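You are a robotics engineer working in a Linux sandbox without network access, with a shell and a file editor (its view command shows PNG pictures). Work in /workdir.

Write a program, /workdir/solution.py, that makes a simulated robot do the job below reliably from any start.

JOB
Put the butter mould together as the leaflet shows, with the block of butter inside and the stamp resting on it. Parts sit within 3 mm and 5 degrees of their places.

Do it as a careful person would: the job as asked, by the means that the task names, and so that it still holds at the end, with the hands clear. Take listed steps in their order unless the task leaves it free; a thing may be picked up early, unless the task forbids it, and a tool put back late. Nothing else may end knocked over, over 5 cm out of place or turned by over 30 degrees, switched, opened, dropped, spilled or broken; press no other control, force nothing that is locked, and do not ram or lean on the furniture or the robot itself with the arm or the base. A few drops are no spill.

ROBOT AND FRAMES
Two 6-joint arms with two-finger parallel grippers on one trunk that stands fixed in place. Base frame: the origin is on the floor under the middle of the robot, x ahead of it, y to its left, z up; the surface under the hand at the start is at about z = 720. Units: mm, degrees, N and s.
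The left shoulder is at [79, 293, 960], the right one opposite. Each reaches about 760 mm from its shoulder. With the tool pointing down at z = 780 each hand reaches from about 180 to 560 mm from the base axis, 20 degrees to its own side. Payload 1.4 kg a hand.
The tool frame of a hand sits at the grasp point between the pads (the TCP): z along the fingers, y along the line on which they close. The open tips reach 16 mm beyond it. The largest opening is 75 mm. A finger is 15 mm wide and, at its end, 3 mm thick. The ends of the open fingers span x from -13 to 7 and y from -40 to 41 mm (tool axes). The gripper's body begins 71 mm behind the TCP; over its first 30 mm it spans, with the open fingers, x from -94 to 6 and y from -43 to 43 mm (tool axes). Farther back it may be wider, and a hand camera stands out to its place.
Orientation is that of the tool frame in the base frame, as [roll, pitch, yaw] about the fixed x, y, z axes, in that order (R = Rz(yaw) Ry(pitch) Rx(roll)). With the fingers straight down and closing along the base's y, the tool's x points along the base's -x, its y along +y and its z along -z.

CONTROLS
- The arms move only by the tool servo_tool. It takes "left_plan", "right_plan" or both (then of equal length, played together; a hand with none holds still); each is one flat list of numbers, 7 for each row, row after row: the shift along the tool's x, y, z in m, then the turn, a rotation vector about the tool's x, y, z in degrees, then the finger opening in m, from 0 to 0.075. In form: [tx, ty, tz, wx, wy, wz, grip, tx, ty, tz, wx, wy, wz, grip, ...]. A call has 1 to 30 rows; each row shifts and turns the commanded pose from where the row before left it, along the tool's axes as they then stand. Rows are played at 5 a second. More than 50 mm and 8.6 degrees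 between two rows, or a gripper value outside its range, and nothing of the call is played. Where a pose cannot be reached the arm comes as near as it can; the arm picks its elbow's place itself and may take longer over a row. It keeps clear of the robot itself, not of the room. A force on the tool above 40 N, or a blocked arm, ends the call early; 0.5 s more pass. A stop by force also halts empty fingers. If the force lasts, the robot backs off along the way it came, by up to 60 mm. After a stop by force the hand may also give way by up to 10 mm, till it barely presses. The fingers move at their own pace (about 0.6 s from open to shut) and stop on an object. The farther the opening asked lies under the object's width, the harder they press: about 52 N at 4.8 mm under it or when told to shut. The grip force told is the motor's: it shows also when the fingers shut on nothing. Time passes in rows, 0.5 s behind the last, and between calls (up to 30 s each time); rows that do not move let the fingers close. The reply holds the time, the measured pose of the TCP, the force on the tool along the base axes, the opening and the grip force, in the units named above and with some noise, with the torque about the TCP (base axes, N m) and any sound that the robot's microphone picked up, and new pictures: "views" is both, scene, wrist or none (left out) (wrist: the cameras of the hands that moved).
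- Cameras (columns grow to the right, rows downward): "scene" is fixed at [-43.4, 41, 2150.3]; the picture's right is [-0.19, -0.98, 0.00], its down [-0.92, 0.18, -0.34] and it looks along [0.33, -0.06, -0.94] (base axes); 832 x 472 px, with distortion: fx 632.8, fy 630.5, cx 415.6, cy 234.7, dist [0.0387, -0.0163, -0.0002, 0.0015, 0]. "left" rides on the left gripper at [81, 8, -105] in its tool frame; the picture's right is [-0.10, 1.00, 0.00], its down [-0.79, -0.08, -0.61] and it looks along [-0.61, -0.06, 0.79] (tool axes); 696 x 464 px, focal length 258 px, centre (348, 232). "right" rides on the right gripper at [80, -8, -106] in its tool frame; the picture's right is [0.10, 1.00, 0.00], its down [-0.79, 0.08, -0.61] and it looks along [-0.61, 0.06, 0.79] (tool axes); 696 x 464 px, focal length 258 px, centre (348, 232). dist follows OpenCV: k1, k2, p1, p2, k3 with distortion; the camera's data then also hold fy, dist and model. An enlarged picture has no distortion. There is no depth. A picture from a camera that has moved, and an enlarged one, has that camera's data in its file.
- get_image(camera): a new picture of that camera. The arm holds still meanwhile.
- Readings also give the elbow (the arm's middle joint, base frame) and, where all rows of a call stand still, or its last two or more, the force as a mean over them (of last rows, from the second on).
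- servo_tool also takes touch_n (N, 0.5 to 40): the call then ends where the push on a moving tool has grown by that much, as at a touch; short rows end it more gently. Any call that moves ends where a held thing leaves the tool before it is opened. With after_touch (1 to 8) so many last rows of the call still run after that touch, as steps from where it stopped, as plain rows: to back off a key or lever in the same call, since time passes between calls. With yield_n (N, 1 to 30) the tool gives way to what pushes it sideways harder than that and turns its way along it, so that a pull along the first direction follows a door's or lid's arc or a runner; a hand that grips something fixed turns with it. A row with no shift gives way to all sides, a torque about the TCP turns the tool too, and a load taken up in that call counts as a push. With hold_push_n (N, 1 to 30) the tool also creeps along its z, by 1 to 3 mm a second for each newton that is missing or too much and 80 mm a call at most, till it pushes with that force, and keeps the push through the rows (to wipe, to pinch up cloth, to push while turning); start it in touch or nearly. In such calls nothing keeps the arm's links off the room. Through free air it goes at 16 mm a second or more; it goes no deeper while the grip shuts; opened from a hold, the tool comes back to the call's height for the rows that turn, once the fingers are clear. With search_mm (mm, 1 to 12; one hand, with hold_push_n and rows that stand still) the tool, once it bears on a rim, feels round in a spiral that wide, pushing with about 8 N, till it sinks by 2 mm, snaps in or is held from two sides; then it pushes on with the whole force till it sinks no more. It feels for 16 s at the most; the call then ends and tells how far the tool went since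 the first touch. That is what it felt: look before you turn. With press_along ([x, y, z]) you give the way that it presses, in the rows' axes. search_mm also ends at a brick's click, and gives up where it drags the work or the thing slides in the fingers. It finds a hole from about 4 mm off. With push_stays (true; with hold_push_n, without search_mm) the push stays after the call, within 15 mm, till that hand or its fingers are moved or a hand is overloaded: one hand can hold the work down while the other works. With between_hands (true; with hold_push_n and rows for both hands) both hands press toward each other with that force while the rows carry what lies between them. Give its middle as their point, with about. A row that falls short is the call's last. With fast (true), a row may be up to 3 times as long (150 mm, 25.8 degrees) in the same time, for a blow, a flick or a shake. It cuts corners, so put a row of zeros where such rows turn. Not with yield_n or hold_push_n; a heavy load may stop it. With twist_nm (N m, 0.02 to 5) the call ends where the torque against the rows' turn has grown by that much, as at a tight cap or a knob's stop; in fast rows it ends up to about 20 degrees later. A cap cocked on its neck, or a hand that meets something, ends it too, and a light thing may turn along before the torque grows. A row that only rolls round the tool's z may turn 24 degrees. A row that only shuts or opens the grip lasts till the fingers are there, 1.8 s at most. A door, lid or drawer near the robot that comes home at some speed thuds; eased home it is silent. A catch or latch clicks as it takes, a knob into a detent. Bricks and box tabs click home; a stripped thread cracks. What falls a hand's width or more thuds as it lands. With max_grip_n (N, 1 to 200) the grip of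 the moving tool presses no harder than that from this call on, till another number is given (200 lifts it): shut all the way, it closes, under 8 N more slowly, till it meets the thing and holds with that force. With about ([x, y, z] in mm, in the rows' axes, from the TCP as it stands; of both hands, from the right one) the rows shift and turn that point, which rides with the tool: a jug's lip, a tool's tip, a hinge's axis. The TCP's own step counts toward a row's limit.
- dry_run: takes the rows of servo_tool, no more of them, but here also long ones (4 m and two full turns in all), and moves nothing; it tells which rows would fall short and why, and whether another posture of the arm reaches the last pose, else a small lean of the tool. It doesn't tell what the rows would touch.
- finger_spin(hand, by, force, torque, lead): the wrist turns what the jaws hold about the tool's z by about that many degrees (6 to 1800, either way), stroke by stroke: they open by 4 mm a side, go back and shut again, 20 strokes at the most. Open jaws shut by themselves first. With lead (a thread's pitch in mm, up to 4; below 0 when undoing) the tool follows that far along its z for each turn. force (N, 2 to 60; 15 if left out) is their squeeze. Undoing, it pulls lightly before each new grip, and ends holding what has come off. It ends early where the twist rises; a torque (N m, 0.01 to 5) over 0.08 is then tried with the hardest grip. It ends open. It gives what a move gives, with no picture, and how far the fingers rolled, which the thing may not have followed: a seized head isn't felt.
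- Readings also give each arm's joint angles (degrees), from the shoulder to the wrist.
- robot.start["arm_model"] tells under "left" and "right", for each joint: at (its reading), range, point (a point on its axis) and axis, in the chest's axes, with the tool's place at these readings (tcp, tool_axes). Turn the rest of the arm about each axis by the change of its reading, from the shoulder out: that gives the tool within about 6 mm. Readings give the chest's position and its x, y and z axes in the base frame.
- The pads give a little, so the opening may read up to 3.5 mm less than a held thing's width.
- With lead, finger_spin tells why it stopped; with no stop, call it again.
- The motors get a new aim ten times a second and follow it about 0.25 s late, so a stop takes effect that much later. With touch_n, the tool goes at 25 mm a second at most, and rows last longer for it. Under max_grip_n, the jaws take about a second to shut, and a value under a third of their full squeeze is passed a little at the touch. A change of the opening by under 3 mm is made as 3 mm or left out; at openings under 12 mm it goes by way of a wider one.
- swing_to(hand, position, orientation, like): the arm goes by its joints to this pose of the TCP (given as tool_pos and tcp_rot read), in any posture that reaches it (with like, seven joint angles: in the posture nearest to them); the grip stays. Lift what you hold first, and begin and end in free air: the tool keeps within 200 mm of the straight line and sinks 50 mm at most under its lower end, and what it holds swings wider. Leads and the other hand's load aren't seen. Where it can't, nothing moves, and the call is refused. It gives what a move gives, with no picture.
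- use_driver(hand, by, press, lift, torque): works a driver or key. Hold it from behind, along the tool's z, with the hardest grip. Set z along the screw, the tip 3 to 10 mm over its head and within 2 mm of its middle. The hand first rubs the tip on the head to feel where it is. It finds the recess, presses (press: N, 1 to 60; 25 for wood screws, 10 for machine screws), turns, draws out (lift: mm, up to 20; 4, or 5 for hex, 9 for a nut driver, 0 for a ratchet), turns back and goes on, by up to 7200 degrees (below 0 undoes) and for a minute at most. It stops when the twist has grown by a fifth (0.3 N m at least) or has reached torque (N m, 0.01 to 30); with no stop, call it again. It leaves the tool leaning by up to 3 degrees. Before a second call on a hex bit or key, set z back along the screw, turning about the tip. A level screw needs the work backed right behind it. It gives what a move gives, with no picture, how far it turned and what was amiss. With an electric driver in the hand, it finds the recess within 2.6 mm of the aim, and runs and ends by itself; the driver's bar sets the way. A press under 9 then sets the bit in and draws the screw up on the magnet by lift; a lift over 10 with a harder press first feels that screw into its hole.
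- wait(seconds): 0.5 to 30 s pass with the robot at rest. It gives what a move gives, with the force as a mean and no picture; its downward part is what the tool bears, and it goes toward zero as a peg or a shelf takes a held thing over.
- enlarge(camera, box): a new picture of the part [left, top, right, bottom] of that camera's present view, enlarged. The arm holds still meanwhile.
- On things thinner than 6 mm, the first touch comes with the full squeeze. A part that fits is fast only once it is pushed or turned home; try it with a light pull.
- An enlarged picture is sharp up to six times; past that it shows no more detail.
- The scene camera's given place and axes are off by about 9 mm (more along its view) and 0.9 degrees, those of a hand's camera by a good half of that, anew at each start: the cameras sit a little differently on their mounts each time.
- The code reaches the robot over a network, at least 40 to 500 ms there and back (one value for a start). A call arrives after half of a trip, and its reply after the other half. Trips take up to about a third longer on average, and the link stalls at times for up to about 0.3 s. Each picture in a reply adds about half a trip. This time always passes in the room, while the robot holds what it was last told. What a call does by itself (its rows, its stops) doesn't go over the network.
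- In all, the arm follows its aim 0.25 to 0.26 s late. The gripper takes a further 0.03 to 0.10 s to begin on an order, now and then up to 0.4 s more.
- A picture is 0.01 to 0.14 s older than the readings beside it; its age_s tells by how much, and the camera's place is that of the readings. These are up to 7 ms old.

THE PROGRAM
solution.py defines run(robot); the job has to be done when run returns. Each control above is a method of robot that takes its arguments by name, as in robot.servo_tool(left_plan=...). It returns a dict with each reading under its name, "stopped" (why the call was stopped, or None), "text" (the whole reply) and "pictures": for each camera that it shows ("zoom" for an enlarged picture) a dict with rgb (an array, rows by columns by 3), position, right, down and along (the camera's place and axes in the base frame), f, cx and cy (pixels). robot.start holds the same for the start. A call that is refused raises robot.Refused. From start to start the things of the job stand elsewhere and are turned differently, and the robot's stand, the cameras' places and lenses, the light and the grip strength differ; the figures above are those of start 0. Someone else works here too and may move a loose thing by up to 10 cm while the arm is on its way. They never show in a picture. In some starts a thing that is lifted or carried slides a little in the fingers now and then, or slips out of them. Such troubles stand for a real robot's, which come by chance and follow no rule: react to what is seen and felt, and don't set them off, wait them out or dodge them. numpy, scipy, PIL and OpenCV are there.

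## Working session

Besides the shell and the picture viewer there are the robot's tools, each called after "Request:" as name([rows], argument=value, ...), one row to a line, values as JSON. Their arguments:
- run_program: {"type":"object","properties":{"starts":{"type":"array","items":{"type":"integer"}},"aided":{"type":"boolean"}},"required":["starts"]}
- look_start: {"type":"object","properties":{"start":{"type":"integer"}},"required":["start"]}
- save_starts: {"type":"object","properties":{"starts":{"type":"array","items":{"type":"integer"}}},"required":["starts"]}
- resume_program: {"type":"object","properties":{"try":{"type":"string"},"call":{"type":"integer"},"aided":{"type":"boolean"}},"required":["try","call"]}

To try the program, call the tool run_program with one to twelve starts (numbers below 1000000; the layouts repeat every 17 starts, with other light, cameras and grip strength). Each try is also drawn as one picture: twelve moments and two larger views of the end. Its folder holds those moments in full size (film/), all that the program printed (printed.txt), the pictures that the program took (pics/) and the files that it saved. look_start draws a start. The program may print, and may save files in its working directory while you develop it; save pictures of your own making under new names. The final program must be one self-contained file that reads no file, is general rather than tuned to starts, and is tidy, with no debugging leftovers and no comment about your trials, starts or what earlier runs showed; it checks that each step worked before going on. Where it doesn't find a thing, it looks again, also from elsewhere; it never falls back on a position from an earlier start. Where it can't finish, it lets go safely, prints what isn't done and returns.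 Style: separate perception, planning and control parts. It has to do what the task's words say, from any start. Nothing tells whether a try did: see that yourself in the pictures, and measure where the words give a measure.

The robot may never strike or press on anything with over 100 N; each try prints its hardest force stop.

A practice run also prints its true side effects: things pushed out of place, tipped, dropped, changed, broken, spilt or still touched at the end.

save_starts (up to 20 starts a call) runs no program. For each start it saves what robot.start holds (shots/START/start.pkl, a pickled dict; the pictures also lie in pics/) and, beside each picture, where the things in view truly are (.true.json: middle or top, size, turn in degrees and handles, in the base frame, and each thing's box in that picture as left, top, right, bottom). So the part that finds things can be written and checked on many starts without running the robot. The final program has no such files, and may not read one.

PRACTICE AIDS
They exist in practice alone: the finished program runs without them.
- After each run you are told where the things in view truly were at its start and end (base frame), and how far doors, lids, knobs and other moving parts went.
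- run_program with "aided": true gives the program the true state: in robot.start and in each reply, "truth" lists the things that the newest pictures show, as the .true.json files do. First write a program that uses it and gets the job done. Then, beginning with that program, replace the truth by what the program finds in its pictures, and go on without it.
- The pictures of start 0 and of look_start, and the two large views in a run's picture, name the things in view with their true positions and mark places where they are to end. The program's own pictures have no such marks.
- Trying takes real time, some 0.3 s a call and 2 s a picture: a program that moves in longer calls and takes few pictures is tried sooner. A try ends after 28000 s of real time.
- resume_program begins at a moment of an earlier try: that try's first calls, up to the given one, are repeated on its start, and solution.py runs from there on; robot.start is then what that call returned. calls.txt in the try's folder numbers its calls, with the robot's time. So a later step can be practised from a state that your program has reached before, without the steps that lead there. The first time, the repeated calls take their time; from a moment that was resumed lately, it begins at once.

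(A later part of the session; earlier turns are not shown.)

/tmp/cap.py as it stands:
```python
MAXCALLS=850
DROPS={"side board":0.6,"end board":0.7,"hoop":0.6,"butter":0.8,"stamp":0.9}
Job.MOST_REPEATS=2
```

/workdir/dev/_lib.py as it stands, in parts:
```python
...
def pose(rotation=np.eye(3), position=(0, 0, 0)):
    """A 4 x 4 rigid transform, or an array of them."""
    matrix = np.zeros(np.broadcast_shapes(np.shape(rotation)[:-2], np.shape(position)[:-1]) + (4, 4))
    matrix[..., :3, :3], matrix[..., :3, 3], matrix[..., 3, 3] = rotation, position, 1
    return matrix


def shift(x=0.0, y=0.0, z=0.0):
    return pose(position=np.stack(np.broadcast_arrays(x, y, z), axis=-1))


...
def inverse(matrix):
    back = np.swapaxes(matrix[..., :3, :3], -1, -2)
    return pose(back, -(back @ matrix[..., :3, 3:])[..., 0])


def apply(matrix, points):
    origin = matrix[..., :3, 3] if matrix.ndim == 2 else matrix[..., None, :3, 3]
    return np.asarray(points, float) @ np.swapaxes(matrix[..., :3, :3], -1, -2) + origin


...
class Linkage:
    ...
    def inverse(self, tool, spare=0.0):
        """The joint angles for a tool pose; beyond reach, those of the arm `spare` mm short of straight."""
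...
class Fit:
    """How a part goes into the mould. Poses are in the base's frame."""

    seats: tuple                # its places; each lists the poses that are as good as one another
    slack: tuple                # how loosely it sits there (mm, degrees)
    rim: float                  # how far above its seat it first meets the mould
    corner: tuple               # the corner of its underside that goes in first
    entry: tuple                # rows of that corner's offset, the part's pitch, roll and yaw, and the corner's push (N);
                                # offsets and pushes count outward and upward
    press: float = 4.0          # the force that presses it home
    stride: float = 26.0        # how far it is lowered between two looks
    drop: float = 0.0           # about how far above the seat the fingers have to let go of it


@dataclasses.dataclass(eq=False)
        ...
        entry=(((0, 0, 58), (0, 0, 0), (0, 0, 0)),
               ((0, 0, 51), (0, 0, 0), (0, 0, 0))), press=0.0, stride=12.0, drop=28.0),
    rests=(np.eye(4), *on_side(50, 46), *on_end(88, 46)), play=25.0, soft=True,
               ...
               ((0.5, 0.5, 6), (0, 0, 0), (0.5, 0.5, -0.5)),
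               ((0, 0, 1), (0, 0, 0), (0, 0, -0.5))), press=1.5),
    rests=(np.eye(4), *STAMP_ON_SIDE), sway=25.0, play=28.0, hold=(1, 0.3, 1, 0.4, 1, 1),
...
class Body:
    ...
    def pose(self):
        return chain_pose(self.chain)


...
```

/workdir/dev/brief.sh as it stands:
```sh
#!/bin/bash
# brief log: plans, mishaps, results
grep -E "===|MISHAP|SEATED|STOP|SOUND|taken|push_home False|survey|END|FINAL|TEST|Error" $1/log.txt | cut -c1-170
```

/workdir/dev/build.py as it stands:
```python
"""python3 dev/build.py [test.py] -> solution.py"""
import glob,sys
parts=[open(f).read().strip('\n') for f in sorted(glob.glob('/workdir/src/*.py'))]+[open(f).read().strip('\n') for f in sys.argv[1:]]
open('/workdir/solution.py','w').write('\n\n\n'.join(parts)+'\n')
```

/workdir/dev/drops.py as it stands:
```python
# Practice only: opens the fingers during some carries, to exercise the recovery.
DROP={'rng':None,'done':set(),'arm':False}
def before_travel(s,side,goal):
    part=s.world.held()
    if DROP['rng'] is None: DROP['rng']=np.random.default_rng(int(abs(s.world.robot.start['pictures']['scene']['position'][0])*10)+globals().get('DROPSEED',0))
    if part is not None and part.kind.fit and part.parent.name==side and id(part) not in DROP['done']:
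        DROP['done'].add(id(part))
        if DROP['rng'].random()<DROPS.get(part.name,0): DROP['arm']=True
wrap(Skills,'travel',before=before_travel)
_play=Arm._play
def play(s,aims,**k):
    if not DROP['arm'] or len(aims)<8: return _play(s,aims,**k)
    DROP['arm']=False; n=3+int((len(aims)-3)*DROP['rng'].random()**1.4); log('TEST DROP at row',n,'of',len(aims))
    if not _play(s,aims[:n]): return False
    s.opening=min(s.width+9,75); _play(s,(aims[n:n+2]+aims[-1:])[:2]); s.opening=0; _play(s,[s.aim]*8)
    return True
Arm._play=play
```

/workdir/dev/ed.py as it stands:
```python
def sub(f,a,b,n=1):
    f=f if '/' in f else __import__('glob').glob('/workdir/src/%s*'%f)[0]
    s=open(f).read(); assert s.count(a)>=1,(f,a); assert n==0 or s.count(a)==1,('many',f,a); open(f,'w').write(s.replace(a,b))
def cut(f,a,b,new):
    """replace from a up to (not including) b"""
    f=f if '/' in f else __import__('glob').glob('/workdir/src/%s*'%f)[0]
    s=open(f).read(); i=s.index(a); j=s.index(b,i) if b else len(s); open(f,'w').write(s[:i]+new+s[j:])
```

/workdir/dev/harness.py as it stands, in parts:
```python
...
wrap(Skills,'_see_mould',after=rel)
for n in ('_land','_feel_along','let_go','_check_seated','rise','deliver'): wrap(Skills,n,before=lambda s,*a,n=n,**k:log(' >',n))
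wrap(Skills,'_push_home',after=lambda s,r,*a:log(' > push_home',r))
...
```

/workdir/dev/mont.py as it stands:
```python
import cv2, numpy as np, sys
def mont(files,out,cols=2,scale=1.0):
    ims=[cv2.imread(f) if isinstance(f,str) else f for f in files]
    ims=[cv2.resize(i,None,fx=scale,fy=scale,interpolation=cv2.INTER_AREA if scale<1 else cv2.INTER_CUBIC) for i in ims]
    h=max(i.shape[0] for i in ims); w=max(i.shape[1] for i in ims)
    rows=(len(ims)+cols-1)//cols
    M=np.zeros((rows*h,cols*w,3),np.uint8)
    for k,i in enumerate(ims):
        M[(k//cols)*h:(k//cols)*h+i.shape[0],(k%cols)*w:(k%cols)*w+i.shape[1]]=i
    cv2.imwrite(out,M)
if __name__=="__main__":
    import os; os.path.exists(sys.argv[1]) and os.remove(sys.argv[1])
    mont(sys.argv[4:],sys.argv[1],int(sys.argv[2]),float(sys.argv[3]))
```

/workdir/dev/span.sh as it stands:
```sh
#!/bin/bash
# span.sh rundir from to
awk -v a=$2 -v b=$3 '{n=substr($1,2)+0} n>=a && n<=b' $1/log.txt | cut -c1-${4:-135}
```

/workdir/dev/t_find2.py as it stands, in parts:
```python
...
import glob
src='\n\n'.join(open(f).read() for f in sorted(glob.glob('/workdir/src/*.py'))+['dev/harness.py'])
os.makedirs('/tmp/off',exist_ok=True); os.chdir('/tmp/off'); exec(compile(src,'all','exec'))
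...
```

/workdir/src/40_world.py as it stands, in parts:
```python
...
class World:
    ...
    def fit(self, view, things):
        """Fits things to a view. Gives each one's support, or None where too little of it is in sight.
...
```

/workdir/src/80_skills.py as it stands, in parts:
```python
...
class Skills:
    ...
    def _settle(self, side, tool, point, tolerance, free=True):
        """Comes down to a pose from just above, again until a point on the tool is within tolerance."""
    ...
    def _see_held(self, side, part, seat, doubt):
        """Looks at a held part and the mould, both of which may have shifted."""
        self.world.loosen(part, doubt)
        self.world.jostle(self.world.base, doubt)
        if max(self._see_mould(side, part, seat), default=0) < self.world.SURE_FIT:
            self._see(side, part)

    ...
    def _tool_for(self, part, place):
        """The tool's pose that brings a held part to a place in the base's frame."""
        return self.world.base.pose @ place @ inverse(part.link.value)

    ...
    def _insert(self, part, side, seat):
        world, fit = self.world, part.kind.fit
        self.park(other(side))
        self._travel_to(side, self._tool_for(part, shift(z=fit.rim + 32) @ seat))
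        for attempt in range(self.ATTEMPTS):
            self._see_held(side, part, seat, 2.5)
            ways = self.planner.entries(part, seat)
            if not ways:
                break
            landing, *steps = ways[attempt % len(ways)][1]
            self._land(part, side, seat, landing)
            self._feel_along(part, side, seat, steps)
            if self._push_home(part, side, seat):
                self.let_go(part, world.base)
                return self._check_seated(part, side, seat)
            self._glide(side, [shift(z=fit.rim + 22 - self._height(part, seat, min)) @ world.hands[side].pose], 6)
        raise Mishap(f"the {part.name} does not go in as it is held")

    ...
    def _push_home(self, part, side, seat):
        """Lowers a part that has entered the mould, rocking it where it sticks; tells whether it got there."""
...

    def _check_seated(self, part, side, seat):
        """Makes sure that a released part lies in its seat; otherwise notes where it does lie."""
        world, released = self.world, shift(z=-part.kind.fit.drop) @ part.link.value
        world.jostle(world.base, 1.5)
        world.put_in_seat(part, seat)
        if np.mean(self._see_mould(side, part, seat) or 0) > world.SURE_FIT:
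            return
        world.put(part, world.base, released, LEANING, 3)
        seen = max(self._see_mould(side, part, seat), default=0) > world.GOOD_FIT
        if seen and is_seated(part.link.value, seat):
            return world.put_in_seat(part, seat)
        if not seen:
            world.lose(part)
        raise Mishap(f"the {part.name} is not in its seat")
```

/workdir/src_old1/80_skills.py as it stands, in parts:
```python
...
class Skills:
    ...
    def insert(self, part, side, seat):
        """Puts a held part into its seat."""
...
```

```bash
cd /workdir && grep -h FINAL runs/03[5-7]*/log.txt | grep -o "Bu.*" ; sh dev/span.sh runs/037_start47 485 516 150 | cut -c1-140
```

```text
Bu[154.4 201.3 753. ]250 St[470.5 164.4 749. ]-24
Bu[-57.1 189.8 743. ]161 St[129.4 331.2 749. ]109
Bu[ -0.3   1.  765. ]0 St[ -1.6  -1.5 817. ]180
Bu[  1.9  -0.4 765. ]180 St[  2.4   1.5 817. ]180
Bu[ -1.   1. 765.]179 St[ -1.  -1. 817.]-1
Bu[106.8 108.6 743. ]-28 St[-397.5   20.8  749. ]-28
Bu[ 236.7 -123.9  750. ]-37 St[ 269.6 -299.1  749. ]154
[485 1064s]    look 215 l B=0.78 S=0.99 S=0.99 E=1.00 E=0.92 H=0.96 Bu=0.99 B(-5,2,-0) Bu<2,-4,-1>
[486 1064s]    look 216 r B=0.94 S=0.92 S=0.95 E=0.86 E=- H=0.99 Bu=1.00 B(-4,2,-0) Bu<0,-0,-1>
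[486 1064s]   REL [ 5.3  4.2 86.3  1.2 -0.6  0.3] base [ 424.5 -134.1] -90.1
[486 1064s]  > _land
[490 1071s]    look 217 l B=0.79 S=0.99 S=1.00 E=1.00 E=0.88 H=0.99 Bu=0.94 B(-5,2,-0) Bu<1,-1,-0>
[491 1071s]    look 218 r B=0.93 S=0.85 S=0.96 E=0.84 E=- H=0.98 Bu=0.90 B(-5,2,-0) Bu<0,-0,-1>
[491 1071s]   REL [ 0.2 -0.2 70.9  0.  -0.5  0. ] base [ 424.5 -134. ] -90.1
[495 1077s]    look 219 l B=0.78 S=1.00 S=1.00 E=- E=0.91 H=0.99 Bu=0.80 B(-5,2,-0) Bu<0,1,1>
[496 1077s]    look 220 r B=1.00 S=0.95 S=0.89 E=0.81 E=- H=0.97 Bu=0.97 B(-5,2,-0) Bu<1,-0,-1>
[496 1077s]   REL [-1.9 -0.7 57.9  0.1  0.1  0.2] base [ 424.4 -133.9] -90.1
[500 1084s]    look 221 l B=0.80 S=1.00 S=0.98 E=- E=0.93 H=0.98 Bu=0.95 B(-5,2,-0) Bu<1,-0,0>
[501 1084s]    look 222 r B=0.68 S=0.89 S=0.87 E=0.81 E=- H=0.99 Bu=1.00 B(-5,2,-0) Bu<1,0,-1>
[501 1084s]   REL [-0.2 -0.8 59.2 -0.2 -0.2  0. ] base [ 424.4 -133.9] -90.1
[501 1084s]  > _feel_along
[503 1086s]    look 223 l B=0.80 S=1.00 S=1.00 E=- E=0.91 H=0.99 Bu=0.93 B(-5,2,-0) Bu<1,-1,-0>
[504 1086s]    look 224 r B=1.00 S=0.87 S=0.90 E=0.79 E=- H=0.89 Bu=0.31 B(-5,2,-0) Bu<1,-1,-0>
[504 1086s]   REL [-0.5 -1.4 52.8 -0.4  0.   0.2] base [ 424.4 -133.8] -90.1
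[504 1086s]  > _feel_along
[506 1089s]    look 225 l B=0.80 S=1.00 S=1.00 E=- E=0.91 H=0.99 Bu=0.92 B(-5,2,-0) Bu<1,-0,-0>
[507 1089s]    look 226 r B=- S=0.92 S=0.94 E=0.81 E=- H=0.89 Bu=0.95 B(-5,2,-0) Bu<0,0,-1>
[507 1089s]   REL [ 1.5 -2.5 41.2 -0.2 -0.1 -0.3] base [ 424.5 -133.9] -90.1
[507 1089s]  > _feel_along
[509 1091s]    look 227 l B=0.80 S=0.99 S=1.00 E=- E=0.93 H=0.99 Bu=0.93 B(-5,2,-0) Bu<1,-1,-0>
[510 1091s]    look 228 r B=- S=0.93 S=0.96 E=0.88 E=- H=0.86 Bu=0.70 B(-5,2,-0) Bu<1,-1,-1>
[510 1091s]   REL [ 0.5 -1.  30.5  0.2 -0.2 -0.2] base [ 424.4 -133.8] -90.1
[510 1091s]  > push_home True
[510 1091s]  > let_go
[513 1097s]  > _check_seated
[514 1097s]    look 229 l B=0.80 S=0.98 S=1.00 E=0.98 E=0.88 H=0.99 Bu=0.97 B(-5,2,-0) Bu<0,-1,0>
[515 1097s]    look 230 r B=0.97 S=0.92 S=0.93 E=0.85 E=0.89 H=0.97 Bu=0.93 B(-5,2,-0) Bu<3,-1,0>
[515 1097s]   REL [-0.2 -2.6  0.5  0.1 -0.4 -0.6] base [ 424.4 -133.8] -90.1
[515 1097s]  SEATED butter
[515 1097s] === PLAN stamp right cost 0.0 [  3.  -0.  54.   0.   0. 180.] SEAT [0. 0.]
```

```bash
cd /workdir && python3 - <<'EOF'
import sys; sys.path.insert(0,'dev')
from ed import *
sub('80','''            if self._push_home(part, side, seat):
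''','''            if self._push_home(part, side, seat) and self._centre(part, side, seat):
''')
sub('80','''    def _check_seated(''','''    def _centre(self, part, side, seat):
        """Brings a part that has room to spare to the middle of its seat; tells whether it is still home."""
        for _ in range(3 * part.kind.fit.roomy):
            x, y, height = apply(inverse(self.world.base.pose @ seat), part.pose[:3, 3])
            if math.hypot(x, y) < 1.3:
                break
            self._settle(side, self._tool_for(part, shift(z=height) @ seat), part.link.value[:3, 3], 0.8, free=False)
            self._see_held(side, part, seat, 0.3)
        return self._push_home(part, side, seat)

    def _check_seated(''')
sub('26','''    drop: float = 0.0           # about how far above the seat the fingers have to let go of it
''','''    drop: float = 0.0           # about how far above the seat the fingers have to let go of it
    roomy: bool = False         # whether the seat is too wide to centre it
''')
sub('26','press=0.0, stride=12.0, drop=28.0)','press=0.0, stride=12.0, drop=28.0, roomy=True)')
sub('26','press=1.5),','press=1.5, roomy=True),')
sub('dev/harness.py',"'rise','deliver')","'rise','deliver','_centre')")
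EOF
printf 'MAXCALLS=800\nDROPS={"side board":0.8,"end board":0.5,"hoop":0.4,"butter":0.6,"stamp":0.6}\nJob.MOST_REPEATS=2\n' > /tmp/cap.py; python3 dev/build.py dev/harness.py dev/drops.py /tmp/cap.py; cat dev/all_detect.sh; (cd dev; sh all_detect.sh 2>&1 | cut -c1-200 | tail -20)
```

```text
cd /workdir/dev; export OMP_NUM_THREADS=1 OPENBLAS_NUM_THREADS=1
timeout 550 python3 t_detect.py 17 18 19 20 21 22 23 24 25 > /tmp/a.txt & sleep 1; timeout 550 python3 t_detect.py 26 27 28 29 30 31 32 33 > /tmp/b.txt; wait; cat /tmp/a.txt /tmp/b.txt
17 True LOST [] err 2/0 long : 0.82(s87)[6/0] 0.58(s73)[370/63] | butte: 0.81(r90s76l65)[1/-0] 0.00(r71)[12/-24] 12s
18 True LOST [] err 4/1 long : 0.80(s93)[9/-0] 0.65(s74)[405/-64] 7s
19 True LOST [] err 6/1 leafl: 0.82(s85l84r84) | stamp: 0.72(s82l-r-)[1/0] 0.68(s69l-r-)[11/-39] | slab: 0.80(s85l-r-)[1/1] 0.55(r78s58l43)[444/-13] 12s
20 True LOST [] err 3/1 long : 0.80(s88)[9/0] 0.61(s66)[10/-68] | short: 0.76(s70)[7/0] 0.63(s54)[16/89] 7s
21 True LOST [] err 5/1 base: 0.80(s95)[5/0] 0.60(s56)[26/-89] | long : 0.81(s91)[2/0] 0.64(s71)[12/88] 7s
22 True LOST [] err 6/1 base: 0.81(s94)[17/-0] 0.63(s74)[62/-86] 7s
23 True LOST [] err 7/1 base: 0.82(s93)[27/-0] | long : 0.82(s90)[26/0] 0.65(s62)[46/67] 7s
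24 True LOST [] err 12/1 long : 0.80(s92)[18/-0] 0.64(s62)[39/-67] 7s
25 True LOST [] err 5/1 base: 0.81(s94)[20/0] 0.69(s73)[63/0] | stamp: 0.82(r89s-l-)[5/0] 0.69(r73s-l-)[22/-85] 11s
26 True LOST ['slab'] err 11/1 long : 0.80(s86)[9/0] 0.65(s63)[11/78] | short: 0.81(s88)[8/-0] 0.59(s69)[444/-7] | butte: 0.84(s85l-r-)[11/-0] 0.69(s71l-r-)[13/-8] | slab:NONE 0.57(r72s51l34)[908/-88]
27 True LOST [] err 33/80 long : 0.79(s87)[11/0] 0.66(s70)[18/-90] | short: 0.81(s85)[9/2] 0.65(s59)[9/-88] | hoop:NONE 0.00(s62)[411/-83] 0.00(s58)[424/-82] | slab: 0.76(s80l-r-)[33/-80] 0.75(s92l-r6
28 True LOST [] err 5/1 base:NONE 0.62(s60)[377/-73] 0.62(s66)[342/27] | short:NONE 0.58(s58)[762/-2] 0.57(s63)[702/-2] | hoop: 0.82(s91)[9/1] 0.63(s60)[37/-90] | base: 0.78(r93s49l85)[1/-0] 0.61(r73s
29 True LOST ['short rack'] err 7/1 base: 0.81(s94)[12/-0] 0.63(s63)[94/-0] | long :NONE 0.00(s-)[12/-0] 0.00(s68)[372/10] | short:NONE 0.61(s43)[889/-40] 0.59(s57)[270/67] | short:NONE 0.61(r78s-l51)
30 True LOST [] err 4/1 long : 0.81(s92) | hoop:NONE 0.00(s-)[36/90] | leafl: 0.83(s83l81r80) 8s
31 True LOST [] err 6/1 long : 0.80(s90)[17/0] 0.63(s60)[38/80] 7s
32 True LOST [] err 7/1 long : 0.83(s90)[12/1] 7s
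33 True LOST [] err 4/1 long : 0.80(s84)[24/-0] 0.66(s64)[64/77] | short: 0.81(s83)[22/-0] 0.67(s74)[425/-17] 8s
```

```bash
cd /workdir && grep "^27" /tmp/b.txt | cut -c150-500
```

```text
424/-82] | slab: 0.76(s80l-r-)[33/-80] 0.75(s92l-r69)[45/2] 9s
```

Request:
run_program(starts=[41,48,50,52], aided=true)

```text
start 41: the program ran to its end; ended at 1075 s after 533 calls; force stops 0; side effects: none; picture: runs/038_start41/film.png
truly, at the start (base frame, mm): butter mould base middle [468.0, 63.0, 731.0], turned -171.0 degrees; grooved side board middle [651.0, 295.0, 763.0], turned -89.0 degrees; dark end board middle [477.0, 329.0, 758.0], turned -79.0 degrees; grooved side board middle [571.0, 294.0, 763.0], turned -89.0 degrees; dark end board middle [466.0, 388.0, 758.0], turned -79.0 degrees; mould hoop middle [585.0, -289.0, 728.0], turned 155.0 degrees; block of cold butter middle [531.0, -152.0, 743.0], turned -11.0 degrees; butter stamp middle [366.0, -318.0, 749.0], turned -63.0 degrees; short board rack middle [471.0, 358.0, 732.0], turned 11.0 degrees; butter slab middle [381.0, -160.0, 725.0], turned -89.0 degrees; long board rack middle [611.0, 294.0, 732.0], turned -89.0 degrees
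truly, at the end (base frame, mm): butter mould base middle [463.0, 58.0, 731.0], turned -171.0 degrees; grooved side board middle [522.0, -65.0, 726.0], turned -153.0 degrees; dark end board middle [515.0, 66.0, 772.0], turned -171.0 degrees; grooved side board middle [458.0, 91.0, 767.0], turned 9.0 degrees; dark end board middle [479.0, 3.0, 747.0], turned -78.0 degrees; mould hoop middle [463.0, 57.0, 786.0], turned -172.0 degrees; block of cold butter middle [531.0, -153.0, 743.0], turned -11.0 degrees; butter stamp middle [366.0, -318.0, 749.0], turned -63.0 degrees; short board rack middle [471.0, 359.0, 732.0], turned 11.0 degrees; butter slab middle [381.0, -160.0, 725.0], turned -89.0 degrees; long board rack middle [579.0, 277.0, 732.0], turned -134.0 degrees
Trouble: the side board lies otherwise than thought
Trouble: the side board left the fingers
Trouble: the fingers did not close on the side board
Trouble: the side board left the fingers
Trouble: the end board left the fingers
Trouble: the hoop left the fingers
Trouble: no hand has a way to make the next step
Trouble: no hand has a way to make the next step
Trouble: the hoop is not where it was
Trouble: no hand has a way to make the next step
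Not in place: hoop, butter, stamp

start 48: the program ran to its end; ended at 278 s after 135 calls; force stops 0; side effects: none; picture: runs/038_start48/film.png
truly, at the start (base frame, mm): butter mould base middle [575.0, -62.0, 731.0], turned 54.0 degrees; grooved side board middle [592.0, 186.0, 763.0], turned -110.0 degrees; dark end board middle [395.0, 101.0, 758.0], turned -79.0 degrees; grooved side board middle [517.0, 214.0, 763.0], turned -110.0 degrees; dark end board middle [384.0, 160.0, 758.0], turned -79.0 degrees; mould hoop middle [594.0, -323.0, 728.0], turned 179.0 degrees; block of cold butter middle [392.0, -40.0, 743.0], turned 65.0 degrees; butter stamp middle [503.0, -532.0, 749.0], turned 71.0 degrees; butter slab middle [400.0, -303.0, 725.0], turned -91.0 degrees; short board rack middle [389.0, 131.0, 732.0], turned 11.0 degrees; long board rack middle [555.0, 200.0, 732.0], turned -110.0 degrees
truly, at the end (base frame, mm): butter mould base middle [505.0, -86.0, 731.0], turned 66.0 degrees; grooved side board middle [535.0, -100.0, 767.0], turned -114.0 degrees; dark end board middle [395.0, 101.0, 758.0], turned -79.0 degrees; grooved side board middle [720.0, 141.0, 726.0], turned -134.0 degrees; dark end board middle [384.0, 160.0, 758.0], turned -79.0 degrees; mould hoop middle [594.0, -323.0, 728.0], turned 179.0 degrees; block of cold butter middle [392.0, -40.0, 743.0], turned 65.0 degrees; butter stamp middle [503.0, -532.0, 749.0], turned 71.0 degrees; butter slab middle [400.0, -303.0, 725.0], turned -91.0 degrees; short board rack middle [389.0, 131.0, 732.0], turned 11.0 degrees; long board rack middle [553.0, 201.0, 732.0], turned -111.0 degrees
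Trouble: the side board left the fingers
Trouble: no hand has a way to make the next step
Trouble: no hand has a way to make the next step
Trouble: no hand has a way to make the next step
Not in place: side board, end board, end board, hoop, butter, stamp

start 50: the program ran to its end; ended at 1069 s after 582 calls; force stops 0; side effects: none; picture: runs/038_start50/film.png
truly, at the start (base frame, mm): butter mould base middle [493.0, -63.0, 731.0], turned -30.0 degrees; grooved side board middle [589.0, 154.0, 763.0], turned -111.0 degrees; dark end board middle [410.0, 160.0, 758.0], turned -74.0 degrees; grooved side board middle [514.0, 183.0, 763.0], turned -111.0 degrees; dark end board middle [394.0, 218.0, 758.0], turned -74.0 degrees; mould hoop middle [674.0, -479.0, 728.0], turned -130.0 degrees; block of cold butter middle [475.0, -350.0, 750.0], turned -94.0 degrees; butter stamp middle [346.0, -473.0, 749.0], turned 97.0 degrees; short board rack middle [402.0, 189.0, 732.0], turned 16.0 degrees; butter slab middle [407.0, -323.0, 725.0], turned -83.0 degrees; long board rack middle [551.0, 168.0, 732.0], turned -111.0 degrees
truly, at the end (base frame, mm): butter mould base middle [494.0, -66.0, 731.0], turned -30.0 degrees; grooved side board middle [477.0, -94.0, 767.0], turned 150.0 degrees; dark end board middle [539.0, -92.0, 772.0], turned -30.0 degrees; grooved side board middle [510.0, -37.0, 767.0], turned -30.0 degrees; dark end board middle [448.0, -40.0, 772.0], turned -30.0 degrees; mould hoop middle [493.0, -65.0, 794.0], turned -30.0 degrees; block of cold butter middle [494.0, -65.0, 765.0], turned -30.0 degrees; butter stamp middle [495.0, -66.0, 817.0], turned 150.0 degrees; butter slab middle [407.0, -323.0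, 725.0], turned -83.0 degrees; short board rack middle [401.0, 192.0, 732.0], turned 18.0 degrees; long board rack middle [554.0, 167.0, 732.0], turned -111.0 degrees
Trouble: the side board lies otherwise than thought
Trouble: the side board left the fingers
Trouble: the side board left the fingers
Trouble: the end board left the fingers
Trouble: the end board left the fingers
Trouble: the end board lies otherwise than thought
The mould is put together.

start 52: the program ran to its end; ended at 159 s after 102 calls; force stops 0; side effects: none; picture: runs/038_start52/film.png
truly, at the start (base frame, mm): butter mould base middle [340.0, 32.0, 731.0], turned -87.0 degrees; grooved side board middle [612.0, 238.0, 763.0], turned -113.0 degrees; dark end board middle [392.0, 238.0, 758.0], turned -106.0 degrees; grooved side board middle [539.0, 269.0, 763.0], turned -113.0 degrees; dark end board middle [409.0, 296.0, 758.0], turned -106.0 degrees; mould hoop middle [683.0, -251.0, 728.0], turned -101.0 degrees; block of cold butter middle [550.0, -99.0, 753.0], turned 169.0 degrees; butter stamp middle [563.0, -417.0, 749.0], turned -105.0 degrees; short board rack middle [400.0, 267.0, 732.0], turned -16.0 degrees; long board rack middle [576.0, 254.0, 732.0], turned -113.0 degrees; butter slab middle [505.0, -96.0, 725.0], turned -104.0 degrees
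truly, at the end (base frame, mm): butter mould base middle [340.0, 32.0, 731.0], turned -87.0 degrees; grooved side board middle [571.0, 253.0, 745.0], turned -114.0 degrees; dark end board middle [392.0, 238.0, 758.0], turned -106.0 degrees; grooved side board middle [307.0, 31.0, 767.0], turned 93.0 degrees; dark end board middle [409.0, 296.0, 758.0], turned -106.0 degrees; mould hoop middle [683.0, -251.0, 728.0], turned -101.0 degrees; block of cold butter middle [550.0, -99.0, 753.0], turned 169.0 degrees; butter stamp middle [563.0, -417.0, 749.0], turned -105.0 degrees; short board rack middle [400.0, 267.0, 732.0], turned -16.0 degrees; long board rack middle [581.0, 252.0, 732.0], turned -114.0 degrees
Trouble: the side board lies otherwise than thought
Trouble: the side board left the fingers
Trouble: no hand has a way to make the next step
Trouble: no hand has a way to make the next step
Trouble: no hand has a way to make the next step
Not in place: side board, end board, end board, hoop, butter, stamp
```

```bash
cd /workdir && sh dev/brief.sh runs/038_start41 | cut -c1-190; sh dev/brief.sh runs/038_start50 | grep -E "THEN|MISHAP|False|FINAL"
```

```text
[19 7s]  survey 21 lost []
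[19 7s] === PLAN base left cost 11.7 [-3.  0. 31.  0.  0.  0.] TABLE [466.   52.8] [18.7  0.5] z
[29 56s]  taken, width 53.8 N 50.9 in hand [ 3.9  0.   1.2  0.  -1.   0. ]
[34 64s] === PLAN side board left cost 0.7 [-3.   0.3 61.  -3.   0.   0. ] SEAT [ 0.  33.5]
[37 70s] MISHAP the side board lies otherwise than thought in take
[38 73s] === PLAN side board left cost 0.7 [-3.  -0.3 61.   3.   0.   0. ] SEAT [ 0.  33.5]
[51 95s]  taken, width 11.5 N 51.3 in hand [-0.9  0.4 -1.9  0.4  0.2  0. ]
[51 95s] TEST DROP at row 7 of 27
[54 100s] MISHAP the side board left the fingers in travel
[63 109s]  survey 60 lost []
[63 109s] === PLAN side board left cost 0.4 [ 46.1  11.4  35.  -89.8   7.9  -7.9] TABLE [374.  -50.4] [384.3 122.7] y THEN side board right cost 1.1 [-40.9   0.   59.6   
[75 164s]  taken, width 69.4 N 51.2 in hand [ 1.  -0.2  0.2  0.2  0.3  0.2]
[103 208s] MISHAP the fingers did not close on the side board in take
[103 208s] === ONWARD side board left cost -2.9 [ 45.   11.8  35.  -90.    7.9  -8.5] TABLE [461.7 -40.6] [111.4  32.3] z THEN side board right cost 1.6 [-41.6   0.   58.
[118 241s]  taken, width 11.5 N 51.3 in hand [ 1.8 -0.2  0.9 -0.2  0.  -0.1]
[139 277s]  SEATED side board
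[143 284s]  survey 94 lost []
[143 284s] === PLAN long rack left cost 4.3 [-25.   40.5  29.5  -4.5   0.    0. ] TABLE [593.3 282.1] [34.9 45.3] z
[155 318s]  taken, width 28.0 N 13.5 in hand [ 0.3 -0.1 -1.4  0.  -0.1  0. ]
[161 331s] === PLAN side board left cost 1.0 [  5.6  -0.   58.7  46.6  -0.  173.9] SEAT [ -0.  -33.5]
[181 362s]  taken, width 11.5 N 51.2 in hand [-1.8 -0.1  1.5 -0.1  0.4  0.1]
[181 362s] TEST DROP at row 13 of 18
[184 369s] MISHAP the side board left the fingers in travel
[193 378s]  survey 126 lost []
[193 378s] === PLAN side board left cost 0.1 [  4.   -0.   60.4  15.7  -0.  179.3] SEAT [ -0.  -33.5]
[207 407s]  taken, width 11.5 N 51.0 in hand [ 1.6  0.2 -0.5  0.2 -0.6 -0.1]
[250 476s]  SEATED side board
[250 476s] === PLAN end board left cost 0.1 [ -4.    0.   51.4   0.  -10.    0. ] SEAT [-52.   0.]
[266 501s]  taken, width 9.0 N 51.0 in hand [-0.3  0.1  0.5  0.3 -0.1  0.1]
[290 538s]  SEATED end board
[290 538s] === PLAN end board left cost 0.4 [ -4.9   0.   50.6   0.  -20.    0. ] SEAT [52.  0.]
[302 555s]  taken, width 9.0 N 50.9 in hand [ 0.9 -0.1  0.8 -0.1 -0.6  0. ]
[302 555s] TEST DROP at row 17 of 18
[305 563s] MISHAP the end board left the fingers in travel
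[310 569s]  survey 173 lost ['end board']
[317 578s]  survey 185 lost []
[317 578s] === PLAN end board left cost 6.9 [ -1.3   0.   53.4  89.2   4.  154.5] SEAT [52.  0.]
[341 616s]  taken, width 9.2 N 51.0 in hand [-0.1 -0.5  0.6 -0.3 -1.5 -0.1]
[385 690s]  SEATED end board
[385 690s] === PLAN hoop right cost 3.5 [-73.1  -4.   22.4   7.9  -7.9  89.8] SEAT [0. 0.]
[400 717s]  taken, width 11.2 N 51.4 in hand [-0.1  3.3  0.9 -0.   0.3  0.5]
[400 717s] TEST DROP at row 16 of 18
[403 724s] MISHAP the hoop left the fingers in travel
[409 734s]  survey 226 lost ['hoop']
[413 749s]  survey 232 lost ['hoop']
[418 768s]  survey 238 lost ['hoop']
[423 786s]  survey 244 lost ['hoop']
[428 806s]  survey 250 lost ['hoop']
[436 827s]  survey 259 lost ['hoop']
[445 850s]  survey 269 lost ['hoop']
[454 870s]  survey 279 lost []
[454 870s] === PLAN NO WAY
[454 870s] MISHAP no hand has a way to make the next step in _advance
[464 889s]  survey 291 lost []
[464 889s] === PLAN NO WAY
[464 889s] MISHAP no hand has a way to make the next step in _advance
[473 889s]  survey 303 lost ['hoop']
[483 925s]  survey 315 lost ['hoop']
[488 945s]  survey 321 lost ['hoop']
[496 963s]  survey 330 lost []
[496 963s] === PLAN hoop right cost 25.6 [-84.4  25.8 -58.2 -62.9 -59.4  -1.4] SHOVE [ 741.  -663.4] [32.5  0. ] y
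[504 991s] MISHAP the hoop is not where it was in _advance
[515 1000s]  survey 347 lost ['hoop']
[519 1018s]  survey 353 lost ['hoop']
[524 1036s]  survey 359 lost ['hoop']
[532 1055s]  survey 368 lost []
[532 1055s] === PLAN NO WAY
[532 1055s] MISHAP no hand has a way to make the next step in _advance
[533 1075s] FINAL S[-39.  130.7 726. ]18 S[ -0.2 -33.4 767. ]180 E[-52.6   0.2 772. ]0 E[ -7.2  56.8 747. ]93 H[  0.2   1.  786. ]-1 Bu[-34.2 219.  743. ]160 St[154.6 356
[533 1075s] END real 2116 s cpu 362 s
[22 26s] MISHAP the side board lies otherwise than thought in take
[38 50s] MISHAP the side board left the fingers in travel
[75 147s] MISHAP the side board left the fingers in travel
[84 157s] === PLAN side board left cost 1.3 [  53.6  -13.7   35.   -29.6  110.4 -110.4] TABLE [478.4  69.5] [201.1  55. ] y THEN side board right cost 0.8 [-32.   -0.   6
[143 296s] === PLAN side board left cost 4.8 [ -3.  16.  35. -90.  -0.  -0.] TABLE [375.8 -41.5] [306.3 141.7] z THEN side board right cost 3.3 [-61.2   0.   57.7   0.  -
[225 454s] MISHAP the end board left the fingers in travel
[340 652s] MISHAP the end board left the fingers in travel
[377 727s] MISHAP the end board lies otherwise than thought in take
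[477 909s]  > push_home False
[582 1068s] FINAL S[ -0.7 -32.7 767. ]180 S[ -0.6  33.1 767. ]0 E[ 52.  -0. 772.]0 E[-52.8  -0.5 772. ]0 H[ -1.4   0.4 794. ]0 Bu[ -0.5   0.9 765. ]0 St[  0.9   0.5 817. 
```

```bash
cd /workdir && d=runs/038_start41; sh dev/span.sh $d 372 409 150 | grep -v grooves | cut -c1-130 | head -40; python3 dev/mont.py /tmp/m.jpg 4 0.55 $d/ov_{208,213,216,217,218,219,221,223}.jpg
```

```text
[373 678s]    look 209 r B=0.73 S=0.99 S=0.37 E=0.31 E=0.94 B(9,5,-0) E<2,4,-1>
[374 678s]    look 210 l B=1.00 S=0.88 S=0.59 E=0.28 E=0.95 B(11,4,-0) E<0,1,0>
[374 678s]   REL [ 3.  -0.8 42.1 -0.1 -0.6  0.8] base [473.9  62. ] 9.6
[374 678s]  > _feel_along
[376 681s]    look 211 r B=0.74 S=0.98 S=0.33 E=0.43 E=0.97 B(11,4,-0) E<-1,-0,1>
[377 681s]    look 212 l B=1.00 S=0.88 S=- E=- E=- B(11,4,-0) E<0,1,-0>
[377 681s]   REL [ 2.2 -0.1 11.6  0.6 -0.1  0.4] base [473.9  61.7] 9.6
[377 681s]  > _feel_along
[379 684s]    look 213 r B=0.67 S=0.98 S=0.24 E=0.37 E=1.00 B(11,4,-0) E<0,1,-0>
[380 684s]    look 214 l B=0.98 S=0.90 S=- E=- E=- B(11,4,-0) E<-1,0,0>
[380 684s]   REL [-0.5  0.   0.4  0.3 -0.1  0.2] base [474.3  62. ] 9.6
[380 684s]  > push_home True
[380 684s]  > _centre
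[380 684s]  > push_home True
[380 684s]  > let_go
[383 690s]  > _check_seated
[384 690s]    look 215 r B=0.70 S=1.00 S=0.28 E=0.37 E=1.00 B(11,4,-0) E<-0,1,0>
[385 690s]    look 216 l B=1.00 S=0.97 S=0.39 E=0.23 E=0.79 B(11,4,-0) E<-0,1,0>
[385 690s]   REL [ 0.1 -0.2  0.2  0.1 -0.   0. ] base [474.2  62.3] 9.6
[385 690s]  SEATED end board
[385 690s] === PLAN hoop right cost 3.5 [-73.1  -4.   22.4   7.9  -7.9  89.8] SEAT [0. 0.]
[389 702s]    look 217 r H=1.00 H(13,4,-0)
[391 704s]    look 218 r H=0.97 H(13,4,-0)
[396 712s]    look 219 r H=0.90 H(13,4,-0)
[400 717s]    look 220 r H=0.80 H(15,5,1)
[400 717s]  taken, width 11.2 N 51.4 in hand [-0.1  3.3  0.9 -0.   0.3  0.5]
[400 717s]  > deliver
[400 717s] TEST DROP at row 16 of 18
[403 724s] MISHAP the hoop left the fingers in travel
[403 724s]  > rise
[403 724s]  > rise
[409 734s]  find hoop False   
[409 734s]      ratings 
[409 734s]    look 221 s B=0.81 LR=0.86 S=0.81 S=0.67 SR=0.89 E=0.32 E=0.89 Lf=0.99 Bu=1.00 St=1.00 Sl=0.99 B(11,5,-0) Sl(12,3,-0)
[409 734s]    look 222 l B=0.93 LR=0.97 S=0.49 S=0.63 SR=0.95 E=0.71 E=0.81 Lf=0.86 Bu=0.94 St=0.98 Sl=0.80 B(11,5,-0) Sl(12,3,-1)
[409 734s]    look 223 r B=0.72 LR=0.85 S=0.54 S=0.45 SR=0.95 E=0.46 E=0.81 Lf=0.77 Bu=1.00 St=0.96 Sl=0.78 B(11,5,-0) Sl(12,3,-1)
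[409 734s]  find base False   
[409 734s]  find hoop False   
[409 734s]      ratings Tr0 Ts0 Ts0 Ts0 Ts0 Tr0 Ts0 Ts0
[409 734s]  survey 226 lost ['hoop']
```

View /tmp/m.jpg

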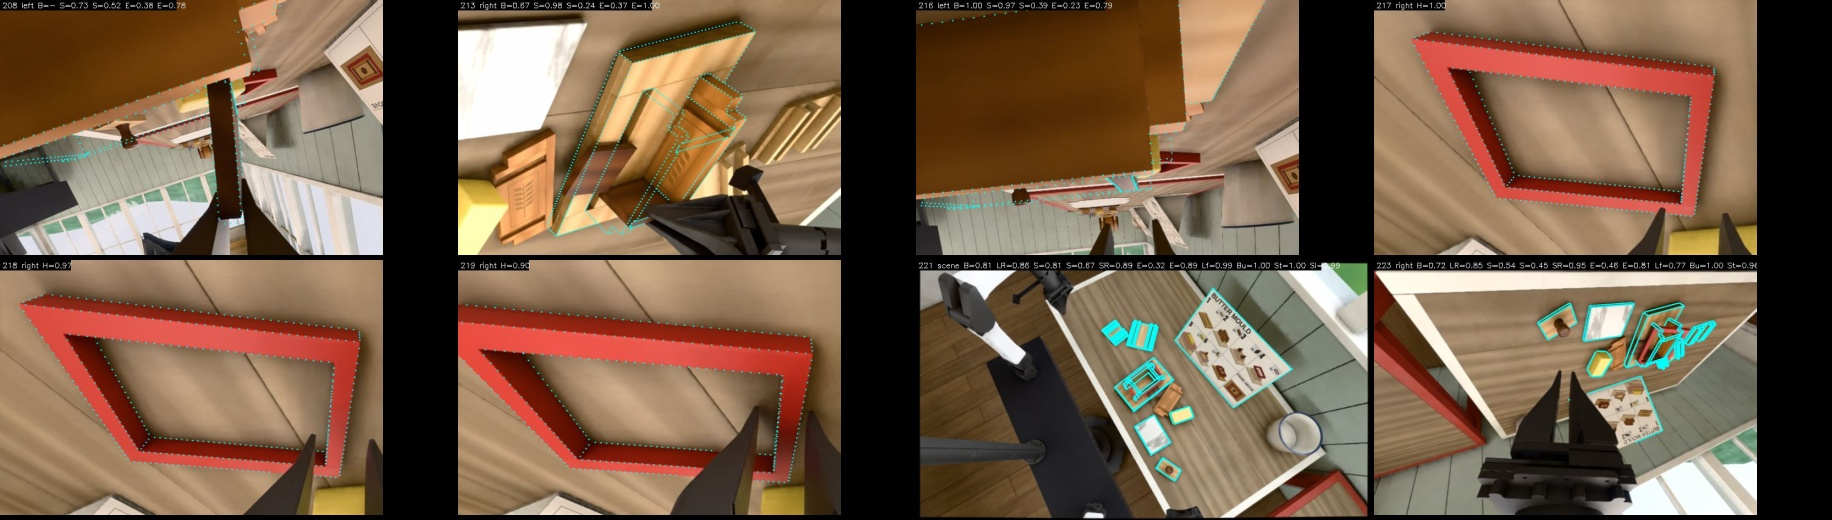

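```bash
cd /workdir && d=runs/038_start41; sh dev/span.sh $d 310 346 150 | grep -v grooves | cut -c1-130 | head -40; python3 dev/mont.py /tmp/m.jpg 4 0.55 $d/ov_{177,178,186,187,188,189,190,191}.jpg
```

```text
[310 569s]    look 168 s B=0.84 LR=0.86 S=0.74 S=0.88 SR=0.89 E=0.89 H=0.96 Lf=0.99 Bu=1.00 St=1.00 Sl=0.99 B(10,4,-0) Sl(12,3,-0)
[310 569s]    look 169 l B=0.93 LR=0.95 S=0.78 S=0.90 SR=0.94 E=0.94 H=0.87 Lf=0.87 Bu=0.99 St=1.00 Sl=0.81 B(10,4,0) Sl(12,3,-0)
[310 569s]    look 170 r B=0.71 LR=0.91 S=0.68 S=0.97 SR=0.97 E=0.96 H=0.98 Lf=0.86 Bu=1.00 St=0.91 Sl=0.78 B(10,5,-0) Sl(12,3,-0)
[310 569s]  find end board False   
[310 569s]      ratings Ts0 Ts0 Ts0 Ts0 Ts0
[310 569s]  survey 173 lost ['end board']
[314 578s]    look 174 s B=0.85 LR=0.86 S=0.74 S=0.84 SR=0.86 E=0.89 H=0.96 Lf=0.99 Bu=1.00 St=1.00 Sl=0.99 B(10,5,-0) Sl(12,3,-0)
[314 578s]    look 175 l B=0.81 LR=0.96 S=0.73 S=0.89 SR=0.97 E=0.95 H=0.99 Lf=- Bu=1.00 St=0.95 Sl=0.81 B(10,5,-0) Sl(12,3,-0)
[314 578s]    look 176 r B=0.69 LR=0.92 S=0.66 S=0.97 SR=0.97 E=0.96 H=0.98 Lf=0.85 Bu=1.00 St=0.93 Sl=0.76 B(10,5,-0) Sl(12,3,-0)
[314 578s]  find long rack False   
[317 578s]    look 177 s E=0.73 E<-13,4,-2>
[317 578s]    look 178 l E=0.37 E<-13,4,-2>
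[317 578s]    look 179 r E=0.95 E<-16,4,-3>
[317 578s]    look 180 s E=0.63 E<-8,-8,-12>
[317 578s]    look 181 l E=0.94 E<-6,-7,-11>
[317 578s]    look 182 r E=0.69 E<-9,-4,-5>
[317 578s]  find end board True [500.4  63.9 750.3] 104 tilt 39 <-9,-4,-5>
[317 578s]      ratings Ts69 Ts0 Ts0 Ts0 Tl70 Tl0 Tl0 Ts0
[317 578s]  survey 185 lost []
[317 578s] === PLAN end board left cost 6.9 [ -1.3   0.   53.4  89.2   4.  154.5] SEAT [52.  0.]
[321 591s]    look 186 l E=0.79 E<-11,-4,-4>
[321 591s]    look 187 r E=0.75 E<-10,-4,-4>
[321 591s]    look 188 l E=0.80 E<-11,-3,-4>
[321 591s]    look 189 r E=0.72 E<-12,-2,-5>
[322 591s]    look 190 l E=0.80 E<-12,-3,-4>
[324 594s]    look 191 l E=1.00 E<-12,-3,-4>
[329 603s]    look 192 l E=- E<-12,-3,-4>
[330 603s]    look 193 l E=- E<-12,-3,-4>
[331 603s]    look 194 r E=0.86 E<-19,2,2>
[335 610s]    look 195 l E=0.47 E<-18,3,3>
[336 610s]    look 196 l E=- E<-18,3,3>
[337 610s]    look 197 r E=0.85 E<-14,4,7>
[341 616s]    look 198 l E=0.79 E<-1,5,6>
[341 616s]  taken, width 9.2 N 51.0 in hand [-0.1 -0.5  0.6 -0.3 -1.5 -0.1]
[341 616s]  > deliver
[343 619s]    look 199 r B=0.69 S=0.98 S=0.31 E=0.54 E=0.99 B(10,5,-0) E<3,5,-1>
[344 619s]    look 200 l B=- S=- S=0.45 E=0.28 E=0.80 B(9,5,-0) E<4,5,-0>
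[344 619s]   REL [-0.8 -6.6 90.9  0.2  0.2  0.4] base [472.4  62.6] 9.8
[344 619s]  > _land
```

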